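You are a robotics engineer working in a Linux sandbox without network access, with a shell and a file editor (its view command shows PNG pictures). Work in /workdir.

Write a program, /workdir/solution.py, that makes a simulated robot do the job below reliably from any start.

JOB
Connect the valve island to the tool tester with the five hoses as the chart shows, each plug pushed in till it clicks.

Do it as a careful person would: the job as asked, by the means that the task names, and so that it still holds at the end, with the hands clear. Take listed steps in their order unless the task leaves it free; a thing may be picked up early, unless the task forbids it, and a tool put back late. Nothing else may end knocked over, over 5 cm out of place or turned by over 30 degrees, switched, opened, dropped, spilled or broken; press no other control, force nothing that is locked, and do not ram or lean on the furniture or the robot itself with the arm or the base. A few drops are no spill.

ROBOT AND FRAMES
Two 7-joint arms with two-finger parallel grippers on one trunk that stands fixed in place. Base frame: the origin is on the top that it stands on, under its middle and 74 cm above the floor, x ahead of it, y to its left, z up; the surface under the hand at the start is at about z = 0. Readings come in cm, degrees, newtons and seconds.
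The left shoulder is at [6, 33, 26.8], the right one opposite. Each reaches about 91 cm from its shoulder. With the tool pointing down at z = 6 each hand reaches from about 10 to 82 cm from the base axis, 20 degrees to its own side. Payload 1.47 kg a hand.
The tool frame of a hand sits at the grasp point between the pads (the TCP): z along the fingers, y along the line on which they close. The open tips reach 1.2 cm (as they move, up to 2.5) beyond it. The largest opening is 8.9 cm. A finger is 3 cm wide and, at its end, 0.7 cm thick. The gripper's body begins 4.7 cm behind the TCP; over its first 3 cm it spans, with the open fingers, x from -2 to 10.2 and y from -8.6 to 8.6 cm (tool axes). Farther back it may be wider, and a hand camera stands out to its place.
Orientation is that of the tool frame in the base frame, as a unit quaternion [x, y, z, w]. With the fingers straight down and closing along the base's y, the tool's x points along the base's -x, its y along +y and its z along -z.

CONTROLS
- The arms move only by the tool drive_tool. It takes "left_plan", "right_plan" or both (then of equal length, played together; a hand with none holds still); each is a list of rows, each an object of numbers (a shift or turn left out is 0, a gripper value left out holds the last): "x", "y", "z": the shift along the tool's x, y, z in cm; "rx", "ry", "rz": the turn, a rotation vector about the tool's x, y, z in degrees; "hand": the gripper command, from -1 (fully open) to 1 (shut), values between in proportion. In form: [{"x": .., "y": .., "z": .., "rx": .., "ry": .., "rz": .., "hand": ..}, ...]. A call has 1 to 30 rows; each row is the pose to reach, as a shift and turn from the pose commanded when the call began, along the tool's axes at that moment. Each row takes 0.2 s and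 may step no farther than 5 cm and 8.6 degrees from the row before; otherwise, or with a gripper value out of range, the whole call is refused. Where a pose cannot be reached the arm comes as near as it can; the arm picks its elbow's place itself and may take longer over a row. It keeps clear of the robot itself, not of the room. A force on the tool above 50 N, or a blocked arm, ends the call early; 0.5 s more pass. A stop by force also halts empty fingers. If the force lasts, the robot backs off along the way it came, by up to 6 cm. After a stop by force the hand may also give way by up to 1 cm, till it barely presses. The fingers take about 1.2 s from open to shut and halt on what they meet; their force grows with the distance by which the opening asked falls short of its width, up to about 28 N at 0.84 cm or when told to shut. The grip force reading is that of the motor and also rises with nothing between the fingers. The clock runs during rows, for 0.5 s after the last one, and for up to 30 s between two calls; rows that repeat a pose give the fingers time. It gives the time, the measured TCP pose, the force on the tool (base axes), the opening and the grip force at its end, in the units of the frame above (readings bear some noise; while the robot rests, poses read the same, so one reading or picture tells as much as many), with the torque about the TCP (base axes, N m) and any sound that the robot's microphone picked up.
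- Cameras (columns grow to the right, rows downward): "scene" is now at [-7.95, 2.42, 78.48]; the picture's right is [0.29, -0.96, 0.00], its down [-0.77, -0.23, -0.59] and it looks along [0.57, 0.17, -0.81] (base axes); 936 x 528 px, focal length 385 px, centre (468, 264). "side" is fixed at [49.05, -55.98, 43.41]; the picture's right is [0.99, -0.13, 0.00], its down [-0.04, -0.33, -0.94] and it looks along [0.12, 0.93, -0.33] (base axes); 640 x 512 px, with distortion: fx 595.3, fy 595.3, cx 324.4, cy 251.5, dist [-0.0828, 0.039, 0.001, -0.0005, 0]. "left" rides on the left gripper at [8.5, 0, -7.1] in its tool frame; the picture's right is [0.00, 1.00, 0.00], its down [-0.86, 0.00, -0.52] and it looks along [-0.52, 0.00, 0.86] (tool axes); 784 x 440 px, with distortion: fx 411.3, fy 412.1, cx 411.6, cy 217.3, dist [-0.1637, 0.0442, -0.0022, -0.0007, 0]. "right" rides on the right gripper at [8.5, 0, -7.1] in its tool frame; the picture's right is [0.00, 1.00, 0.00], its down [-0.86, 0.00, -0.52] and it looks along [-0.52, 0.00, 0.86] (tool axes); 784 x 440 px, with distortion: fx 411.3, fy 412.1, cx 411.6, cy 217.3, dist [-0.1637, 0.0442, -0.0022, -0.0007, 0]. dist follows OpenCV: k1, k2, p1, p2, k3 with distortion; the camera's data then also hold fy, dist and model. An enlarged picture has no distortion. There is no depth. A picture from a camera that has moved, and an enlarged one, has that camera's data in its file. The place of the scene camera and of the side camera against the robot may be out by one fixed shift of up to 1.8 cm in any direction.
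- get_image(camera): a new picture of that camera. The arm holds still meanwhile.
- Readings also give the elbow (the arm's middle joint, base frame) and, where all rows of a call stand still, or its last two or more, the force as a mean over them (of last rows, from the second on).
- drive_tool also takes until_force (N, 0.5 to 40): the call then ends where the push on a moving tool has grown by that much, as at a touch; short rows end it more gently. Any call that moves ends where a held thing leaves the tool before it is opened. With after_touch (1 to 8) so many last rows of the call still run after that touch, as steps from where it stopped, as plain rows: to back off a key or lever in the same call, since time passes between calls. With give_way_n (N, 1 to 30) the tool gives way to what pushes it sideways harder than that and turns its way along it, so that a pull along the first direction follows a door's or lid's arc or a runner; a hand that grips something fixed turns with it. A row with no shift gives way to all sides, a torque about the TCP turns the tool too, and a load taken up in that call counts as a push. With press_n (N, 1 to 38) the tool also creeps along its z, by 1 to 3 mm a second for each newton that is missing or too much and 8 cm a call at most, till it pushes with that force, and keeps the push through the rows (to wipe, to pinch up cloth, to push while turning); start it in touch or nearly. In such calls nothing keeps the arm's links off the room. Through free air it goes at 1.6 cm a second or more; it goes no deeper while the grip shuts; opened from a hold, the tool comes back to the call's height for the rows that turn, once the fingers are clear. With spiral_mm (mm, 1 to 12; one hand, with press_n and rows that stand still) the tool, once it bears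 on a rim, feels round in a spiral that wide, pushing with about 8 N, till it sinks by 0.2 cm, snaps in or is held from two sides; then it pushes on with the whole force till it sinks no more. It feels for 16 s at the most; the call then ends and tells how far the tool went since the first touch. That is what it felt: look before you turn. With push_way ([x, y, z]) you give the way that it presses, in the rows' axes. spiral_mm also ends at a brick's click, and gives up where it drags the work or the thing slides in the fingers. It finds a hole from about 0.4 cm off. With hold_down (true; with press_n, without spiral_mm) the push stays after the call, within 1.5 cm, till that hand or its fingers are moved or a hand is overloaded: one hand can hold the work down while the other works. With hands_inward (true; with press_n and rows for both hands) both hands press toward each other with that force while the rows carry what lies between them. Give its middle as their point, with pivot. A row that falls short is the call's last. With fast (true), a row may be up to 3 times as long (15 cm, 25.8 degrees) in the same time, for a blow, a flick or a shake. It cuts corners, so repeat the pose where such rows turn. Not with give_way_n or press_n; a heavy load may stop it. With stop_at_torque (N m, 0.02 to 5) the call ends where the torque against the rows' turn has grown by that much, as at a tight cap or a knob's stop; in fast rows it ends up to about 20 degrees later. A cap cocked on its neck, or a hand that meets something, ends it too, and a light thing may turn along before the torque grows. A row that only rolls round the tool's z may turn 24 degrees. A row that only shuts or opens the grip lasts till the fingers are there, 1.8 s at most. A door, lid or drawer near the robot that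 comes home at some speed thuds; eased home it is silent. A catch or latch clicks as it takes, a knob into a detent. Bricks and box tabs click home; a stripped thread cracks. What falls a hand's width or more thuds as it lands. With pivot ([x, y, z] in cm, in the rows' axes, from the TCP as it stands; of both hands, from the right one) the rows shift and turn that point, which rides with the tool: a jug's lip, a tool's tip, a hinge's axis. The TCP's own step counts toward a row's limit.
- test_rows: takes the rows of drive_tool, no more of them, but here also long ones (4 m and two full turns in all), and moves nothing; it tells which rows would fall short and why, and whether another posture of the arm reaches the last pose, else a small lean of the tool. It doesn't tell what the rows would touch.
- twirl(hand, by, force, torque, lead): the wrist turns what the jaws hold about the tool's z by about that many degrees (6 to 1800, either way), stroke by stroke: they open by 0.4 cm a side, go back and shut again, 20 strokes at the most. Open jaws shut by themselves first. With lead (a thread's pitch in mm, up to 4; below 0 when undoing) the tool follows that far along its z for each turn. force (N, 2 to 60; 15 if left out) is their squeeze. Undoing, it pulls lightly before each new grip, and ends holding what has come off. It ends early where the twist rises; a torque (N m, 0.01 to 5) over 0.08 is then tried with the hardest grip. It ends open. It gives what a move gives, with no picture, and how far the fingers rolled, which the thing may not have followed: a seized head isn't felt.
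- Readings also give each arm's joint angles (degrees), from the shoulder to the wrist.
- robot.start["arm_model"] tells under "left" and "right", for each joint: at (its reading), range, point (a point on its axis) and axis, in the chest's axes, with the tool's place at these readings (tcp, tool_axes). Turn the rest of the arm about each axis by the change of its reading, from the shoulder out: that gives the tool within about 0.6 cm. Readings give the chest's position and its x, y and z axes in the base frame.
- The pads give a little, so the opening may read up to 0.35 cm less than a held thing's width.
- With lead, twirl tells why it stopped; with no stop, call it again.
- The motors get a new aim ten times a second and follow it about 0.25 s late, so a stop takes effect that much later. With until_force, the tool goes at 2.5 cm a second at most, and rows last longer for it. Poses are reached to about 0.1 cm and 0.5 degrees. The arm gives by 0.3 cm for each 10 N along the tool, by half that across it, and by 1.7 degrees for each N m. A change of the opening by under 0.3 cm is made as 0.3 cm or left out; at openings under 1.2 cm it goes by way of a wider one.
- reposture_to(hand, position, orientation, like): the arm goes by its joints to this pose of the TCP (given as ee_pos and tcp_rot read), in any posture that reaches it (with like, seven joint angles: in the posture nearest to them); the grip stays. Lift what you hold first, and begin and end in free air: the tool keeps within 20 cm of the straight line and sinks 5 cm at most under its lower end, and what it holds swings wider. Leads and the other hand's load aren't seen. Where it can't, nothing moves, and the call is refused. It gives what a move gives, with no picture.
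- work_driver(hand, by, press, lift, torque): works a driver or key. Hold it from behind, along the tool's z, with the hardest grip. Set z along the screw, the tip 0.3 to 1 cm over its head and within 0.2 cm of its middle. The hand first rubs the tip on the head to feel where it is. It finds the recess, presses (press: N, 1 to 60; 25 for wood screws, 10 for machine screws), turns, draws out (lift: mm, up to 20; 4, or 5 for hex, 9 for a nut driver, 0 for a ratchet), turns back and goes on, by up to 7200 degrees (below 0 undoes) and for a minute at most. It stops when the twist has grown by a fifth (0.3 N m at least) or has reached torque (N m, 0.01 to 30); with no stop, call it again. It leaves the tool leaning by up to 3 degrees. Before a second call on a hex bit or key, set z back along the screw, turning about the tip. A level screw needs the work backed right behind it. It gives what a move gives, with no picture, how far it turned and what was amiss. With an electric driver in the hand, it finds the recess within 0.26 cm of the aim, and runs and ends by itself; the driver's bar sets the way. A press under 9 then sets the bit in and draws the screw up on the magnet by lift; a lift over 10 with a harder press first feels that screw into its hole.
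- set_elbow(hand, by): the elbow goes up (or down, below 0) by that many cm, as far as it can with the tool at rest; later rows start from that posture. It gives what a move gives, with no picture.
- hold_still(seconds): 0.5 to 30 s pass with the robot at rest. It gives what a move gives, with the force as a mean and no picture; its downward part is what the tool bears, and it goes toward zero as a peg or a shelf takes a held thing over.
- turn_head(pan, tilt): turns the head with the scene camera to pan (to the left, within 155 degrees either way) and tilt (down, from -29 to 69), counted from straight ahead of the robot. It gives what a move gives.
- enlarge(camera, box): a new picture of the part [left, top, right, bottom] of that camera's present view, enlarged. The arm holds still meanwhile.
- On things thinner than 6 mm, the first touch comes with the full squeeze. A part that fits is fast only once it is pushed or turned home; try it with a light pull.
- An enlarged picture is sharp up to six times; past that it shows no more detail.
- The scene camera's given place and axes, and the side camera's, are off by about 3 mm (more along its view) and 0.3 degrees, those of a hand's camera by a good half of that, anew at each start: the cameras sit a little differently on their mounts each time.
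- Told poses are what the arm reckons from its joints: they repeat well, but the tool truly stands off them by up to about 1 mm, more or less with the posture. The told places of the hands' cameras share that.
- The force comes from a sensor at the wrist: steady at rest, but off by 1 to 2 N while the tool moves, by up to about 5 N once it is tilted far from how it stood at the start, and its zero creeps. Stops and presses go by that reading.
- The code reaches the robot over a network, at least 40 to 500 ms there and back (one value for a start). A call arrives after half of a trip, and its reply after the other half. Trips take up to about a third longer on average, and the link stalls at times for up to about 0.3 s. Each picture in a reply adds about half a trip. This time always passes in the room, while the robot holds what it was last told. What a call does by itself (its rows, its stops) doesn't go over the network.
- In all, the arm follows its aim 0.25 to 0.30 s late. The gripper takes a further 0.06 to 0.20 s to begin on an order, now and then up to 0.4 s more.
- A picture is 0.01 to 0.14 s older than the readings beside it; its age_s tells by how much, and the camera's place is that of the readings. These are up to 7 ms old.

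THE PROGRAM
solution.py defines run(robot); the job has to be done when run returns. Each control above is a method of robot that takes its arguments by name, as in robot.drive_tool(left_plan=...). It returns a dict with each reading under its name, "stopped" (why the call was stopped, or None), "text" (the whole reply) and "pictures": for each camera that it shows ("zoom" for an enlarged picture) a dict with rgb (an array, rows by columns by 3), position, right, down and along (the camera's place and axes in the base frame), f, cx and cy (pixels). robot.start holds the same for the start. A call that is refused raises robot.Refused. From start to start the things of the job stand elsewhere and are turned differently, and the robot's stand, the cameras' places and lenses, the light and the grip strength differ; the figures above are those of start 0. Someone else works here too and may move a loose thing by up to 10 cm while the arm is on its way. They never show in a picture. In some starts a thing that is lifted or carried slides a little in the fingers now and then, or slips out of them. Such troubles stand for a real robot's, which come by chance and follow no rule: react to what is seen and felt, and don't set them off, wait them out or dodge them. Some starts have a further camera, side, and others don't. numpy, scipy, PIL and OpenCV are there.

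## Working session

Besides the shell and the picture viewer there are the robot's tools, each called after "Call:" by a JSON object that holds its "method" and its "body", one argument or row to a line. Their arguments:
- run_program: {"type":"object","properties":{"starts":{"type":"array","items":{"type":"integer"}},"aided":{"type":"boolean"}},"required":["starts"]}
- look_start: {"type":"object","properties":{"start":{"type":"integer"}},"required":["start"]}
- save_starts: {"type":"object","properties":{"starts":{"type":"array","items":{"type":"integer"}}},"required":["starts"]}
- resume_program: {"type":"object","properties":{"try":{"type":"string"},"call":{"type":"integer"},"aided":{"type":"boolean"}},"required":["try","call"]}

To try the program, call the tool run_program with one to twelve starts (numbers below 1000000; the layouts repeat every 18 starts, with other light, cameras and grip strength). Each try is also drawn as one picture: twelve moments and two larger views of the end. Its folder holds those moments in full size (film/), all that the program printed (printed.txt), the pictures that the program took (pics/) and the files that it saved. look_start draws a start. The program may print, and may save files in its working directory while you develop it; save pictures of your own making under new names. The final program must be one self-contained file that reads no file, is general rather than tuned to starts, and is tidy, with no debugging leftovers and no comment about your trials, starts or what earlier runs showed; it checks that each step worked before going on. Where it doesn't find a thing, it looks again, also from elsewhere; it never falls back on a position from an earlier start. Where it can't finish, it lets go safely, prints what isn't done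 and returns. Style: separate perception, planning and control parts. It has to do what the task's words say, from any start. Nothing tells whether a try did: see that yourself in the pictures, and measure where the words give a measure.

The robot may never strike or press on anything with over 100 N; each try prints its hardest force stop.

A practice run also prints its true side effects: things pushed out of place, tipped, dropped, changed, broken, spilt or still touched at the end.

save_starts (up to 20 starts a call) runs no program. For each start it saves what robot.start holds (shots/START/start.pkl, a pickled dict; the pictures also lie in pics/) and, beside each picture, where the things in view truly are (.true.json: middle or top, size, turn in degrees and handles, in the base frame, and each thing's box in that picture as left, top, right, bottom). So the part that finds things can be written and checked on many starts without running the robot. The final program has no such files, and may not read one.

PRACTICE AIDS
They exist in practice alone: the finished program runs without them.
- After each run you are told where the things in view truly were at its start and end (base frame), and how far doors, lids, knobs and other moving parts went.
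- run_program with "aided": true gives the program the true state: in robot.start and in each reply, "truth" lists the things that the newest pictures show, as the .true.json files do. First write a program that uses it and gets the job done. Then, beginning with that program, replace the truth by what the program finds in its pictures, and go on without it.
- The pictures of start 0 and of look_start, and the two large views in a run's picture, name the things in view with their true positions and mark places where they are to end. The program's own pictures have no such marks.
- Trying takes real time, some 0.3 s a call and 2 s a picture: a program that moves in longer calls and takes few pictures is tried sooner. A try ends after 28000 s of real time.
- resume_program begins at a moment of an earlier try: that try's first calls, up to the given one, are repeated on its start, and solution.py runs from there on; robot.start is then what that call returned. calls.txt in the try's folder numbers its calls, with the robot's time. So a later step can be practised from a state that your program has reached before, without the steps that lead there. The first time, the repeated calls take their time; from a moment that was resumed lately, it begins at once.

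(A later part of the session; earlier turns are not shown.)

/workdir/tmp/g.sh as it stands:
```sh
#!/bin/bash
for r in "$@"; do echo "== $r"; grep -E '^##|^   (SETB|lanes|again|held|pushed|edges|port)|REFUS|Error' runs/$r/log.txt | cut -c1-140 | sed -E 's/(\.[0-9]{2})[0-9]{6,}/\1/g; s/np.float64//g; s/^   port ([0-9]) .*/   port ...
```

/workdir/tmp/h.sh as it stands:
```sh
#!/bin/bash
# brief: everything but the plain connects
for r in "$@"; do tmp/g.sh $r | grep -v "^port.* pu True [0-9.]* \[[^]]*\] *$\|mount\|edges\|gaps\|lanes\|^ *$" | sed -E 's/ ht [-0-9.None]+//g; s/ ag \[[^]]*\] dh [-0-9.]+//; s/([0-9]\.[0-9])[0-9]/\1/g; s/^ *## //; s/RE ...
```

Call:
{"method": "run_program", "body": {
  "starts": [305262,610417,669496,209022,308294,986752,290963,669558,319802,486773,664779,564907]
}}

```text
start 305262: the program ran to its end; ended at 666 s after 551 calls; force stops 0; side effects: none; picture: runs/051_start305262/film.png
truly, at the start (base frame, cm): blue hose middle [48.4, 36.0, 0.4]; blue hose plug middle [32.3, 19.8, 0.7], turned 134.0 degrees; blue hose plug middle [65.0, 51.7, 0.7], turned 130.0 degrees; green hose middle [46.1, 23.0, 0.4]; green hose plug middle [33.9, 3.7, 0.7], turned 148.0 degrees; green hose plug middle [60.5, 40.8, 0.7], turned 135.0 degrees; red hose middle [64.4, 19.7, 0.4]; red hose plug middle [47.7, 4.1, 0.7], turned 133.0 degrees; red hose plug middle [81.3, 35.1, 0.7], turned 133.0 degrees; yellow hose middle [55.3, 23.1, 0.5]; yellow hose plug middle [42.5, 4.1, 0.7], turned 143.0 degrees; yellow hose plug middle [66.7, 42.8, 0.7], turned 151.0 degrees; black hose middle [60.4, 28.0, 0.4]; black hose plug middle [41.9, 14.6, 0.7], turned -55.0 degrees; black hose plug middle [77.8, 42.6, 0.7], turned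 -47.0 degrees; air line chart middle [30.6, 54.4, 16.8], turned 62.0 degrees
truly, at the end (base frame, cm): blue hose middle [52.6, 26.8, 3.4]; blue hose plug middle [36.2, 25.1, 4.1], turned 53.0 degrees; blue hose plug middle [55.0, 43.8, 4.1], turned 68.0 degrees; green hose middle [52.9, 25.7, 2.7]; green hose plug middle [38.7, 27.6, 4.1], turned 51.0 degrees; green hose plug middle [52.4, 41.3, 4.1], turned 80.0 degrees; red hose middle [58.2, 32.8, 2.1]; red hose plug middle [41.3, 30.1, 4.2], turned -126.0 degrees; red hose plug middle [60.1, 49.0, 4.2], turned -128.0 degrees; yellow hose middle [60.1, 34.4, 2.9]; yellow hose plug middle [43.9, 32.7, 4.1], turned 92.0 degrees; yellow hose plug middle [62.6, 51.5, 4.1], turned 49.0 degrees; black hose middle [60.8, 33.5, 2.1]; black hose plug middle [46.4, 35.2, 4.2], turned 13.0 degrees; black hose plug middle [57.5, 46.4, 4.2], turned -133.0 degrees; air line chart middle [30.6, 54.4, 16.8], turned 62.0 degrees
All five hoses are connected as the chart shows.

start 610417: the program ran to its end; ended at 706 s after 566 calls; force stops 0; side effects: none; picture: runs/051_start610417/film.png
truly, at the start (base frame, cm): blue hose middle [57.1, 19.2, 0.7]; blue hose plug middle [37.1, 8.2, 0.7], turned -60.0 degrees; blue hose plug middle [78.1, 28.4, 0.7], turned -47.0 degrees; green hose middle [43.7, 27.7, 0.6]; green hose plug middle [29.0, 10.2, 0.7], turned 136.0 degrees; green hose plug middle [57.2, 46.2, 0.8], turned 130.0 degrees; red hose middle [66.7, 23.4, 0.4]; red hose plug middle [51.3, 6.6, 0.7], turned 137.0 degrees; red hose plug middle [82.3, 40.1, 0.7], turned 135.0 degrees; yellow hose middle [52.5, 38.0, 0.4]; yellow hose plug middle [35.3, 22.9, 0.7], turned -49.0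 degrees; yellow hose plug middle [68.9, 53.8, 0.7], turned -42.0 degrees; black hose middle [62.2, 28.0, 0.4]; black hose plug middle [50.5, 8.7, 0.7], turned 158.0 degrees; black hose plug middle [77.0, 45.3, 0.7], turned 138.0 degrees; air line chart middle [33.6, 53.9, 16.8], turned 56.0 degrees
truly, at the end (base frame, cm): blue hose middle [53.3, 27.7, 2.7]; blue hose plug middle [36.2, 25.1, 4.2], turned -131.0 degrees; blue hose plug middle [55.0, 43.9, 4.2], turned -10.0 degrees; green hose middle [53.0, 25.8, 2.9]; green hose plug middle [38.7, 27.6, 4.1], turned 52.0 degrees; green hose plug middle [52.4, 41.3, 4.1], turned 64.0 degrees; red hose middle [58.2, 32.8, 2.3]; red hose plug middle [41.3, 30.2, 4.2], turned -46.0 degrees; red hose plug middle [60.1, 49.0, 4.2], turned -133.0 degrees; yellow hose middle [60.3, 34.4, 3.4]; yellow hose plug middle [43.8, 32.7, 4.1], turned -148.0 degrees; yellow hose plug middle [62.6, 51.5, 4.1], turned 49.0 degrees; black hose middle [59.4, 31.9, 2.4]; black hose plug middle [46.4, 35.2, 4.1], turned 50.0 degrees; black hose plug middle [57.6, 46.4, 4.1], turned -152.0 degrees; air line chart middle [33.6, 53.9, 16.8], turned 56.0 degrees
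All five hoses are connected as the chart shows.

start 669496: the program ran to its end; ended at 687 s after 505 calls; force stops 0; side effects: none; picture: runs/051_start669496/film.png
truly, at the start (base frame, cm): blue hose middle [56.3, 27.0, 0.4]; blue hose plug middle [40.7, 10.3, 0.7], turned 137.0 degrees; blue hose plug middle [71.9, 43.6, 0.7], turned 137.0 degrees; green hose middle [42.9, 27.4, 0.4]; green hose plug middle [28.4, 9.7, 0.7], turned -40.0 degrees; green hose plug middle [57.6, 44.9, 0.7], turned 140.0 degrees; red hose middle [59.6, 17.9, 0.4]; red hose plug middle [42.9, 2.3, 0.7], turned 133.0 degrees; red hose plug middle [76.4, 33.4, 0.7], turned 133.0 degrees; yellow hose middle [56.0, 34.3, 0.4]; yellow hose plug middle [39.5, 18.6, 0.7], turned -47.0 degrees; yellow hose plug middle [72.7, 49.9, 0.7], turned -47.0 degrees; black hose middle [55.7, 19.3, 0.4]; black hose plug middle [39.0, 3.8, 0.7], turned -47.0 degrees; black hose plug middle [72.7, 34.6, 0.7], turned 132.0 degrees; air line chart middle [30.2, 50.3, 16.8], turned 54.0 degrees
truly, at the end (base frame, cm): blue hose middle [53.2, 27.6, 2.9]; blue hose plug middle [36.2, 25.1, 4.2], turned -133.0 degrees; blue hose plug middle [55.0, 43.9, 4.2], turned -20.0 degrees; green hose middle [53.1, 25.8, 3.3]; green hose plug middle [38.7, 27.6, 4.1], turned 53.0 degrees; green hose plug middle [52.5, 41.3, 4.2], turned 62.0 degrees; red hose middle [58.3, 32.8, 2.3]; red hose plug middle [41.3, 30.2, 4.2], turned -133.0 degrees; red hose plug middle [60.1, 48.9, 4.2], turned -129.0 degrees; yellow hose middle [60.3, 34.4, 3.3]; yellow hose plug middle [43.9, 32.7, 4.1], turned -153.0 degrees; yellow hose plug middle [62.6, 51.5, 4.1], turned 49.0 degrees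; black hose middle [59.3, 31.8, 2.4]; black hose plug middle [46.4, 35.2, 4.2], turned 49.0 degrees; black hose plug middle [57.6, 46.4, 4.1], turned -170.0 degrees; air line chart middle [30.2, 50.3, 16.8], turned 54.0 degrees
All five hoses are connected as the chart shows.

start 209022: the program ran to its end; ended at 643 s after 506 calls; force stops 0; side effects: none; picture: runs/051_start209022/film.png
truly, at the start (base frame, cm): blue hose middle [59.8, 29.6, 0.4]; blue hose plug middle [43.7, 13.4, 0.7], turned 135.0 degrees; blue hose plug middle [76.0, 45.7, 0.7], turned 135.0 degrees; green hose middle [51.6, 33.8, 0.4]; green hose plug middle [34.2, 18.9, 0.8], turned 166.0 degrees; green hose plug middle [68.2, 49.5, 0.7], turned 134.0 degrees; red hose middle [61.1, 17.4, 0.4]; red hose plug middle [43.9, 2.4, 0.7], turned 131.0 degrees; red hose plug middle [78.4, 32.4, 0.7], turned 131.0 degrees; yellow hose middle [42.2, 25.9, 0.6]; yellow hose plug middle [28.9, 7.3, 0.7], turned 145.0 degrees; yellow hose plug middle [55.9, 44.2, 0.7], turned 142.0 degrees; black hose middle [61.2, 26.4, 0.4]; black hose plug middle [45.2, 10.2, 0.7], turned -46.0 degrees; black hose plug middle [77.5, 42.5, 0.7], turned 135.0 degrees; air line chart middle [32.5, 54.1, 16.8], turned 58.0 degrees
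truly, at the end (base frame, cm): blue hose middle [53.3, 27.6, 2.8]; blue hose plug middle [36.2, 25.1, 4.2], turned -133.0 degrees; blue hose plug middle [55.0, 43.9, 4.2], turned -69.0 degrees; green hose middle [53.1, 25.8, 3.2]; green hose plug middle [38.7, 27.6, 4.1], turned 52.0 degrees; green hose plug middle [52.4, 41.3, 4.1], turned 67.0 degrees; red hose middle [58.3, 32.9, 2.3]; red hose plug middle [41.3, 30.2, 4.2], turned -104.0 degrees; red hose plug middle [60.1, 49.0, 4.2], turned -129.0 degrees; yellow hose middle [60.2, 34.4, 3.3]; yellow hose plug middle [43.8, 32.7, 4.1], turned 92.0 degrees; yellow hose plug middle [62.6, 51.5, 4.1], turned 52.0 degrees; black hose middle [59.4, 31.9, 2.4]; black hose plug middle [46.4, 35.2, 4.2], turned 51.0 degrees; black hose plug middle [57.6, 46.4, 4.1], turned -158.0 degrees; air line chart middle [32.5, 54.1, 16.8], turned 58.0 degrees
All five hoses are connected as the chart shows.

start 308294: the program ran to its end; ended at 835 s after 528 calls; force stops 0; side effects: none; picture: runs/051_start308294/film.png
truly, at the start (base frame, cm): blue hose middle [58.4, 29.3, 0.4]; blue hose plug middle [42.3, 13.0, 0.7], turned -45.0 degrees; blue hose plug middle [74.6, 45.4, 0.7], turned -45.0 degrees; green hose middle [50.7, 36.8, 0.4]; green hose plug middle [33.8, 21.4, 0.7], turned 131.0 degrees; green hose plug middle [67.7, 52.0, 0.7], turned 132.0 degrees; red hose middle [52.9, 23.6, 0.6]; red hose plug middle [42.0, 3.7, 0.7], turned 141.0 degrees; red hose plug middle [57.8, 45.5, 0.8], turned 154.0 degrees; yellow hose middle [53.2, 29.9, 0.4]; yellow hose plug middle [37.6, 13.2, 0.7], turned -43.0 degrees; yellow hose plug middle [68.9, 46.4, 0.7], turned -44.0 degrees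; black hose middle [65.8, 23.3, 0.4]; black hose plug middle [50.4, 6.4, 0.7], turned 136.0 degrees; black hose plug middle [80.6, 40.7, 0.7], turned 142.0 degrees; air line chart middle [30.7, 46.8, 16.8], turned 47.0 degrees
truly, at the end (base frame, cm): blue hose middle [52.5, 26.7, 3.2]; blue hose plug middle [36.2, 25.1, 4.1], turned 56.0 degrees; blue hose plug middle [55.0, 43.9, 4.2], turned 49.0 degrees; green hose middle [53.1, 25.8, 3.6]; green hose plug middle [38.7, 27.6, 4.2], turned 48.0 degrees; green hose plug middle [52.4, 41.3, 4.2], turned 55.0 degrees; red hose middle [58.3, 32.7, 2.9]; red hose plug middle [41.3, 30.2, 4.2], turned -119.0 degrees; red hose plug middle [60.1, 49.0, 4.2], turned -132.0 degrees; yellow hose middle [60.2, 34.4, 3.5]; yellow hose plug middle [43.9, 32.7, 4.1], turned -146.0 degrees; yellow hose plug middle [62.6, 51.5, 4.2], turned 48.0 degrees; black hose middle [59.4, 31.9, 2.3]; black hose plug middle [46.4, 35.2, 4.1], turned 64.0 degrees; black hose plug middle [57.5, 46.4, 4.2], turned 56.0 degrees; air line chart middle [30.7, 46.8, 16.8], turned 47.0 degrees
All five hoses are connected as the chart shows.

start 986752: the program ran to its end; ended at 853 s after 584 calls; force stops 0; side effects: none; picture: runs/051_start986752/film.png
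truly, at the start (base frame, cm): blue hose middle [53.3, 23.1, 0.4]; blue hose plug middle [37.4, 6.9, 0.7], turned 139.0 degrees; blue hose plug middle [69.5, 39.0, 0.7], turned 140.0 degrees; green hose middle [50.8, 34.6, 0.4]; green hose plug middle [33.5, 19.7, 0.7], turned -49.0 degrees; green hose plug middle [68.1, 49.4, 0.7], turned 131.0 degrees; red hose middle [67.8, 22.2, 0.4]; red hose plug middle [51.5, 6.2, 0.7], turned 134.0 degrees; red hose plug middle [84.2, 38.1, 0.7], turned 134.0 degrees; yellow hose middle [53.2, 22.9, 0.6]; yellow hose plug middle [42.0, 3.0, 0.7], turned 148.0 degrees; yellow hose plug middle [64.4, 42.9, 0.7], turned 149.0 degrees; black hose middle [62.0, 26.0, 0.4]; black hose plug middle [45.0, 10.8, 0.8], turned 155.0 degrees; black hose plug middle [76.4, 43.5, 0.7], turned 145.0 degrees; air line chart middle [33.4, 50.7, 16.8], turned 41.0 degrees
truly, at the end (base frame, cm): blue hose middle [53.3, 27.6, 2.6]; blue hose plug middle [36.2, 25.1, 4.2], turned -133.0 degrees; blue hose plug middle [55.0, 43.9, 4.2], turned 41.0 degrees; green hose middle [53.0, 25.8, 3.0]; green hose plug middle [38.7, 27.6, 4.1], turned 58.0 degrees; green hose plug middle [52.4, 41.3, 4.2], turned 60.0 degrees; red hose middle [58.2, 32.9, 2.1]; red hose plug middle [41.3, 30.2, 4.2], turned -129.0 degrees; red hose plug middle [60.1, 48.9, 4.2], turned -132.0 degrees; yellow hose middle [60.1, 34.5, 2.5]; yellow hose plug middle [43.9, 32.7, 4.1], turned 170.0 degrees; yellow hose plug middle [62.6, 51.5, 4.2], turned 50.0 degrees; black hose middle [61.0, 33.4, 2.7]; black hose plug middle [46.4, 35.2, 4.2], turned -130.0 degrees; black hose plug middle [57.5, 46.4, 4.2], turned -129.0 degrees; air line chart middle [33.4,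 50.7, 16.8], turned 41.0 degrees
All five hoses are connected as the chart shows.

start 290963: the program ran to its end; ended at 684 s after 534 calls; force stops 0; side effects: none; picture: runs/051_start290963/film.png
truly, at the start (base frame, cm): blue hose middle [53.4, 24.9, 0.4]; blue hose plug middle [37.4, 8.5, 0.7], turned 135.0 degrees; blue hose plug middle [69.6, 41.1, 0.7], turned 135.0 degrees; green hose middle [49.0, 35.7, 0.4]; green hose plug middle [34.1, 18.4, 0.7], turned -41.0 degrees; green hose plug middle [64.0, 52.9, 0.7], turned 139.0 degrees; red hose middle [58.9, 15.7, 0.4]; red hose plug middle [43.4, -1.1, 0.7], turned 137.0 degrees; red hose plug middle [74.5, 32.4, 0.7], turned 137.0 degrees; yellow hose middle [57.0, 33.5, 0.4]; yellow hose plug middle [40.2, 18.0, 0.7], turned -48.0 degrees; yellow hose plug middle [74.0, 48.7, 0.7], turned -48.0 degrees; black hose middle [59.4, 21.9, 0.4]; black hose plug middle [43.4, 5.5, 0.7], turned -45.0 degrees; black hose plug middle [75.5, 38.1, 0.7], turned 135.0 degrees; air line chart middle [27.4, 54.5, 16.8], turned 48.0 degrees
truly, at the end (base frame, cm): blue hose middle [53.3, 27.6, 2.8]; blue hose plug middle [36.2, 25.1, 4.2], turned -133.0 degrees; blue hose plug middle [55.0, 43.8, 4.2], turned 36.0 degrees; green hose middle [53.1, 25.8, 3.2]; green hose plug middle [38.7, 27.6, 4.1], turned 51.0 degrees; green hose plug middle [52.5, 41.3, 4.1], turned 93.0 degrees; red hose middle [58.2, 32.8, 2.3]; red hose plug middle [41.3, 30.2, 4.2], turned -130.0 degrees; red hose plug middle [60.1, 48.9, 4.2], turned -131.0 degrees; yellow hose middle [60.2, 34.4, 3.2]; yellow hose plug middle [43.8, 32.7, 4.1], turned -149.0 degrees; yellow hose plug middle [62.6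, 51.5, 4.2], turned 48.0 degrees; black hose middle [59.3, 31.9, 2.3]; black hose plug middle [46.4, 35.2, 4.1], turned 55.0 degrees; black hose plug middle [57.5, 46.4, 4.1], turned 65.0 degrees; air line chart middle [27.4, 54.5, 16.8], turned 48.0 degrees
All five hoses are connected as the chart shows.

start 669558: the program ran to its end; ended at 889 s after 755 calls; force stops 0; side effects: none; picture: runs/051_start669558/film.png
truly, at the start (base frame, cm): blue hose middle [53.7, 25.4, 0.4]; blue hose plug middle [37.8, 9.0, 0.7], turned 136.0 degrees; blue hose plug middle [69.7, 41.7, 0.7], turned 136.0 degrees; green hose middle [42.2, 26.1, 0.5]; green hose plug middle [25.4, 10.8, 0.7], turned -56.0 degrees; green hose plug middle [55.6, 44.3, 0.8], turned -9.0 degrees; red hose middle [62.7, 18.6, 0.4]; red hose plug middle [46.1, 2.9, 0.7], turned 133.0 degrees; red hose plug middle [79.4, 34.2, 0.7], turned 133.0 degrees; yellow hose middle [53.4, 36.6, 0.4]; yellow hose plug middle [35.9, 22.3, 0.7], turned 135.0 degrees; yellow hose plug middle [73.0, 48.2, 0.7], turned 117.0 degrees; black hose middle [59.0, 25.6, 0.4]; black hose plug middle [43.4, 8.9, 0.7], turned -43.0 degrees; black hose plug middle [74.7, 42.2, 0.7], turned 137.0 degrees; air line chart middle [30.1, 57.3, 16.8], turned 62.0 degrees
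truly, at the end (base frame, cm): blue hose middle [53.2, 27.7, 2.7]; blue hose plug middle [36.2, 25.1, 4.2], turned -134.0 degrees; blue hose plug middle [55.0, 43.9, 4.2], turned 24.0 degrees; green hose middle [54.3, 27.1, 2.9]; green hose plug middle [38.7, 27.6, 4.2], turned 4.0 degrees; green hose plug middle [52.4, 41.3, 4.2], turned -133.0 degrees; red hose middle [58.3, 32.8, 2.4]; red hose plug middle [41.3, 30.2, 4.2], turned -103.0 degrees; red hose plug middle [60.1, 49.0, 4.2], turned -133.0 degrees; yellow hose middle [60.3, 34.4, 3.4]; yellow hose plug middle [43.8, 32.7, 4.1], turned -154.0 degrees; yellow hose plug middle [62.6, 51.5, 4.1], turned 49.0 degrees; black hose middle [59.4, 31.9, 2.4]; black hose plug middle [46.4, 35.2, 4.2], turned 48.0 degrees; black hose plug middle [57.5, 46.4, 4.2], turned -149.0 degrees; air line chart middle [30.1, 57.3, 16.8], turned 62.0 degrees
All five hoses are connected as the chart shows.

start 319802: the program ran to its end; ended at 594 s after 469 calls; force stops 0; side effects: none; picture: runs/051_start319802/film.png
truly, at the start (base frame, cm): blue hose middle [56.0, 27.0, 0.4]; blue hose plug middle [39.7, 11.1, 0.7], turned 134.0 degrees; blue hose plug middle [72.5, 42.9, 0.7], turned 134.0 degrees; green hose middle [49.0, 27.8, 0.4]; green hose plug middle [34.0, 10.5, 0.7], turned -41.0 degrees; green hose plug middle [64.0, 45.0, 0.7], turned 139.0 degrees; red hose middle [64.6, 21.1, 0.4]; red hose plug middle [49.0, 4.3, 0.7], turned 137.0 degrees; red hose plug middle [80.2, 37.7, 0.7], turned 137.0 degrees; yellow hose middle [44.1, 31.0, 0.4]; yellow hose plug middle [29.0, 13.9, 0.7], turned -42.0 degrees; yellow hose plug middle [59.4, 48.0, 0.7], turned -42.0 degrees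; black hose middle [56.1, 18.3, 0.4]; black hose plug middle [41.1, 1.1, 0.7], turned -41.0 degrees; black hose plug middle [71.4, 35.3, 0.7], turned 139.0 degrees; air line chart middle [31.3, 53.8, 16.8], turned 50.0 degrees
truly, at the end (base frame, cm): blue hose middle [53.2, 27.7, 2.6]; blue hose plug middle [36.2, 25.1, 4.2], turned -131.0 degrees; blue hose plug middle [55.0, 43.9, 4.2], turned 16.0 degrees; green hose middle [53.0, 25.8, 2.8]; green hose plug middle [38.7, 27.6, 4.1], turned 58.0 degrees; green hose plug middle [52.4, 41.3, 4.2], turned 51.0 degrees; red hose middle [57.6, 32.1, 2.2]; red hose plug middle [41.3, 30.1, 4.1], turned 117.0 degrees; red hose plug middle [60.1, 48.9, 4.1], turned 53.0 degrees; yellow hose middle [60.9, 35.2, 3.4]; yellow hose plug middle [43.8, 32.7, 4.2], turned 42.0 degrees; yellow hose plug middle [62.6, 51.5, 4.2], turned -133.0 degrees; black hose middle [60.8, 33.4, 2.2]; black hose plug middle [46.4, 35.2, 4.2], turned -132.0 degrees; black hose plug middle [57.5, 46.4, 4.2], turned -118.0 degrees; air line chart middle [31.3, 53.8, 16.8], turned 50.0 degrees
All five hoses are connected as the chart shows.

start 486773: the program ran to its end; ended at 814 s after 539 calls; force stops 0; side effects: none; picture: runs/051_start486773/film.png
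truly, at the start (base frame, cm): blue hose middle [47.4, 25.3, 0.6]; blue hose plug middle [35.0, 6.1, 0.7], turned 141.0 degrees; blue hose plug middle [57.1, 45.9, 0.8], turned 134.0 degrees; green hose middle [52.9, 38.0, 0.4]; green hose plug middle [38.8, 20.1, 0.7], turned -39.0 degrees; green hose plug middle [67.2, 55.8, 0.7], turned -37.0 degrees; red hose middle [59.1, 19.6, 0.4]; red hose plug middle [42.8, 3.5, 0.7], turned 134.0 degrees; red hose plug middle [75.5, 35.4, 0.7], turned 134.0 degrees; yellow hose middle [49.5, 28.4, 0.4]; yellow hose plug middle [33.4, 12.2, 0.7], turned -42.0 degrees; yellow hose plug middle [65.8, 44.3, 0.7], turned -43.0 degrees; black hose middle [62.8, 27.8, 0.4]; black hose plug middle [46.6, 11.6, 0.7], turned -45.0 degrees; black hose plug middle [79.2, 43.7, 0.7], turned 135.0 degrees; air line chart middle [34.2, 57.8, 16.8], turned 29.0 degrees
truly, at the end (base frame, cm): blue hose middle [52.5, 26.8, 3.0]; blue hose plug middle [36.2, 25.1, 4.1], turned 57.0 degrees; blue hose plug middle [55.0, 43.8, 4.1], turned 59.0 degrees; green hose middle [53.1, 25.8, 3.3]; green hose plug middle [38.7, 27.6, 4.1], turned 52.0 degrees; green hose plug middle [52.4, 41.3, 4.2], turned 62.0 degrees; red hose middle [57.5, 32.0, 2.3]; red hose plug middle [41.3, 30.1, 4.1], turned -153.0 degrees; red hose plug middle [60.1, 48.9, 4.1], turned 50.0 degrees; yellow hose middle [60.1, 34.3, 3.3]; yellow hose plug middle [43.8, 32.7, 4.1], turned 60.0 degrees; yellow hose plug middle [62.6, 51.5, 4.1], turned 55.0 degrees; black hose middle [59.3, 31.8, 2.3]; black hose plug middle [46.4, 35.2, 4.1], turned 59.0 degrees; black hose plug middle [57.6, 46.4, 4.1], turned 58.0 degrees; air line chart middle [34.2, 57.8, 16.8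], turned 29.0 degrees
All five hoses are connected as the chart shows.

start 664779: the program ran to its end; ended at 660 s after 535 calls; force stops 0; side effects: none; picture: runs/051_start664779/film.png
truly, at the start (base frame, cm): blue hose middle [59.3, 29.1, 0.4]; blue hose plug middle [43.2, 12.8, 0.7], turned 135.0 degrees; blue hose plug middle [75.4, 45.2, 0.7], turned 135.0 degrees; green hose middle [52.8, 38.2, 0.5]; green hose plug middle [38.0, 21.0, 0.8], turned 166.0 degrees; green hose plug middle [69.6, 53.5, 0.7], turned 131.0 degrees; red hose middle [59.4, 16.5, 0.4]; red hose plug middle [43.0, 0.5, 0.7], turned 133.0 degrees; red hose plug middle [75.7, 32.5, 0.7], turned 135.0 degrees; yellow hose middle [41.9, 29.0, 0.5]; yellow hose plug middle [24.8, 13.8, 0.7], turned -51.0 degrees; yellow hose plug middle [57.3, 45.8, 0.8], turned -15.0 degrees; black hose middle [62.3, 23.5, 0.4]; black hose plug middle [47.2, 6.3, 0.7], turned 140.0 degrees; black hose plug middle [77.6, 40.4, 0.7], turned 139.0 degrees; air line chart middle [35.1, 58.2, 16.8], turned 41.0 degrees
truly, at the end (base frame, cm): blue hose middle [53.3, 27.6, 3.2]; blue hose plug middle [36.2, 25.1, 4.2], turned -133.0 degrees; blue hose plug middle [55.0, 43.9, 4.2], turned -15.0 degrees; green hose middle [52.8, 25.7, 2.6]; green hose plug middle [38.7, 27.6, 4.1], turned 57.0 degrees; green hose plug middle [52.4, 41.3, 4.2], turned 50.0 degrees; red hose middle [58.3, 32.9, 2.2]; red hose plug middle [41.3, 30.2, 4.2], turned -124.0 degrees; red hose plug middle [60.1, 48.9, 4.2], turned -127.0 degrees; yellow hose middle [60.8, 35.3, 2.5]; yellow hose plug middle [43.8, 32.7, 4.2], turned -116.0 degrees; yellow hose plug middle [62.6, 51.5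, 4.2], turned -133.0 degrees; black hose middle [59.4, 31.9, 2.5]; black hose plug middle [46.4, 35.2, 4.1], turned 56.0 degrees; black hose plug middle [57.5, 46.4, 4.1], turned 58.0 degrees; air line chart middle [35.1, 58.2, 16.8], turned 41.0 degrees
All five hoses are connected as the chart shows.

start 564907: the program ran to its end; ended at 709 s after 543 calls; force stops 0; side effects: none; picture: runs/051_start564907/film.png
truly, at the start (base frame, cm): blue hose middle [47.5, 30.2, 0.5]; blue hose plug middle [38.8, 9.3, 0.7], turned -15.0 degrees; blue hose plug middle [60.3, 49.0, 0.7], turned -41.0 degrees; green hose middle [46.3, 26.6, 0.4]; green hose plug middle [30.0, 10.9, 0.7], turned 137.0 degrees; green hose plug middle [64.0, 40.9, 0.7], turned 130.0 degrees; red hose middle [63.6, 23.8, 0.4]; red hose plug middle [47.4, 7.8, 0.7], turned 134.0 degrees; red hose plug middle [80.0, 39.8, 0.7], turned 134.0 degrees; yellow hose middle [54.3, 26.7, 0.5]; yellow hose plug middle [34.9, 14.9, 1.2], turned 116.0 degrees; yellow hose plug middle [69.8, 42.9, 0.7], turned 146.0 degrees; black hose middle [61.2, 26.4, 0.4]; black hose plug middle [45.2, 10.2, 0.7], turned -46.0 degrees; black hose plug middle [77.5, 42.5, 0.7], turned 135.0 degrees; air line chart middle [33.6, 55.1, 16.8], turned 56.0 degrees
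truly, at the end (base frame, cm): blue hose middle [53.3, 27.7, 2.8]; blue hose plug middle [36.2, 25.1, 4.2], turned -134.0 degrees; blue hose plug middle [55.0, 43.9, 4.2], turned 31.0 degrees; green hose middle [53.1, 25.8, 3.2]; green hose plug middle [38.7, 27.6, 4.1], turned 53.0 degrees; green hose plug middle [52.4, 41.3, 4.1], turned 60.0 degrees; red hose middle [58.2, 32.8, 2.3]; red hose plug middle [41.3, 30.2, 4.2], turned -114.0 degrees; red hose plug middle [60.1, 48.9, 4.2], turned -132.0 degrees; yellow hose middle [60.2, 34.4, 3.2]; yellow hose plug middle [43.8, 32.7, 4.1], turned 67.0 degrees; yellow hose plug middle [62.6, 51.5, 4.1], turned 55.0 degrees; black hose middle [59.4, 31.9, 2.3]; black hose plug middle [46.4, 35.2, 4.1], turned 85.0 degrees; black hose plug middle [57.5, 46.4, 4.1], turned 54.0 degrees; air line chart middle [33.6, 55.1, 16.8], turned 56.0 degrees
All five hoses are connected as the chart shows.
```

```bash
cd /workdir; cp -r src src_051; tmp/h.sh $(cd runs; ls -d 051*) | sed -E 's/pu False -?0.0 \[[^]]*\]/x/g; s/pu True [0-9.]+ \[[^]]*\]/ok/g; s/ h-?[0-9]+//g' | cut -c1-1500
```

```text
== 051_start209022;red [29.8 42.4] r12.2;blue [21.2 50.1] r12.2;black [24.3 49.6] r13.0;yellow [13.9 34.2] r11.5;green [13.6 54.9] r25.1;black [22.4 42.3] r-0.3 shift [4. -0.] 0.0;yellow [12.3 37.0] r8.2 shift [2. -4.] 0.0;green [13.3 13.8] r14.7;
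== 051_start290963;yellow [15.7 54.1] r15.4;blue [20.1 43.1] r13.0;black [26.3 45.2] r13.0;red [30.8 40.5] r13.1;green [11.2 37.2] r2.7;red [30.3 42.3] r-0.3 shift [0. 7.] 0.0;black [25.6 19.5] r29.1;green [10.5 32.5] r11.4;
== 051_start305262;green [19.7 33.8] r9.9 HOIST;yellow [25.4 43.3] r13.1 HOIST;red [30.9 47.2] r13.1;green [16.9 20.6] r26.7;black [21.2 50.3] r13.0;blue [9.0 36.8] r2.7;black [22.2 42.4] r-0.3 shift [0. 7.] 0.0;black [23.7 45.2] r9.1 shift [5.8 1.7] 16.0;blue [10.5 32.6] r11.4;
== 051_start308294;red [25.5 42.7] r13.1 HOIST;yellow [16.3 48.7] r15.5;blue [20.6 46.5] r13.1 HOIST;black [30.5 50.6] r13.1;green [12.8 68.2] r18.7 roll6 shift [7.1 -3.] 0.0;!! the green hose doesn't lie as it did;green [12.8 68.1] r18.7 roll6 shift [7.1 -3.] 0.0;!! the green hose doesn't lie as it did;green [8.9 38.9] r2.7 roll-28;red [20.5 30.7] r8.2 shift [4. 0.] 0.0;green [10.6 35.2] r13.9;
== 051_start319802;yellow [10.4 37.6] r9.8;green [15.1 44.3] r15.4;blue [20.2 45.6] r12.3;black [27.4 39.6] r12.2;red [31.0 47.5] r12.2;yellow [10.6 28.9] r14.7;
== 051_start486773;red [27.7 42.6] r12.2;blue [19.4 38.8] r12.2 HOIST;black [24.6 51.1] r12.2;yellow [14.9 37.3] r7.5 HOIST;yellow [14.9 27.1] r21.9;green [13.1 45.1] r6.6 roll6;black [22.0 42.2] r-0.3 shift [4. -0.] 0.0;green [10.5 31.1] r13.9;
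== 051_start564907;red [28.1 48.7] r12.2;black [24.5 49.0] r12.2;yellow [17.9 46.6] r14.7 HOIST;green [12.9 38.6] r12.2;black [23.0 20.9] r28.3;yellow [17.5 42.7] r-0.3 shift [3. 1.] 0.0;blue [15.6 40.2] r11.4;blue [13.7 31.5] r9.9 shift [7. 9.] 0.0;green [11.2 25.8] r14.7;
== 051_start610417;green [12.9 38.4] r13.1 HOIST;blue [22.8 41.6] r12.2 HOIST;black [25.9 51.0] r12.2;red [31.0 50.7] r12.2;yellow [12.2 69.1] r20.2 roll11 shift [7.7 -3.] 0.0;!! the fingers read 0.3 cm;yellow [12.1 69.2] r20.2 roll11 shift [7.7 -3.] 0.0;yellow [13.3 49.0] r12.2;black [25.0 27.7] r21.0;red [24.1 48.8] r9.1 shift [5.6 1.6] 10.0;yellow [11.1 26.5] r14.7;
== 051_start664779;blue [21.3 49.3] r12.2;black [26.9 51.4] r16.2;red [30.2 40.3] r12.2;green [12.0 42.0] r2.7 roll-16;yellow [11.3 26.1] r31.5;green [14.8 17.2] r15.4;yellow [15.1 45.7] r-0.3 shift [0. 3.] 0.0;green [17.3 17.6] r12.2 HOIST;REF;green [19.3 42.3] r-0.3 shift [-4. -0.] 0.0;
== 051_start669496;red [28.7 42.4] r13.1;yellow [14.4 53.8] r15.4;blue [20.9 46.4] r13.1;black [24.9 40.6] r13.0;black [25.8 28.3] r20.2;port2 ## red [25.2 43.6] r3.5;!! the fingers read 1.9 cm;red [25.6 49.1] r9.0 shift [3.9 1.4] 10.5;green [11.7 38.1] r13.9;
== 051_start669558;red [30.6 45.4] r13.1;green [12.0 36.9] r13.9 HOIST;blue [20.1 43.6] r13.1;black [23.9 47.7] r13.1;yellow [12.9 66.4] r22.7 shift [6.9 -3.] 0.0;yellow [13.7 49.1] r13.1;yellow [10.4 16.5] r6.7;yellow [11.0 29.5] r12.2;yellow [11.5 30.6] r18.7;black [23.4 42.3] r-0.3 shift [3. -0.] 0.0;port5 ## green [14. 38.8] r3.5;!! the green hose doesn't lie as it did;port5 ## green [14. 38.9] r3.5;!! the green hose doesn't lie as it did;green [13.5 22.2] r20.2 shift [4. 0.] 0.0;green [15.4 33.2] r9.0 shift [4. 0.] 0.0;yellow [11.4 20.1] r14.7;
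== 051_start986752;red [31.8 51.3] r13.0;yellow [26.9 35.8] r6.6 HOIST;yellow [23.9 20.8] r26.7;black [22.2 46.7] r11.4 HOIST;blue [20.4 43.9] r15.5;green [9.9 37.7] r2.7 roll-16;yellow [22.8 11.3] r13.1;red [24.2 48.1] r9.0 shift [5.5 2.4] 7.0;blue [19.8 42.2] r-0.3 shift [4. -0.] 0.0;blue [20.2 43.1] r13.0 shift [7.3 3.2] 6.4;green [10.6 34.8] r13.9;
```

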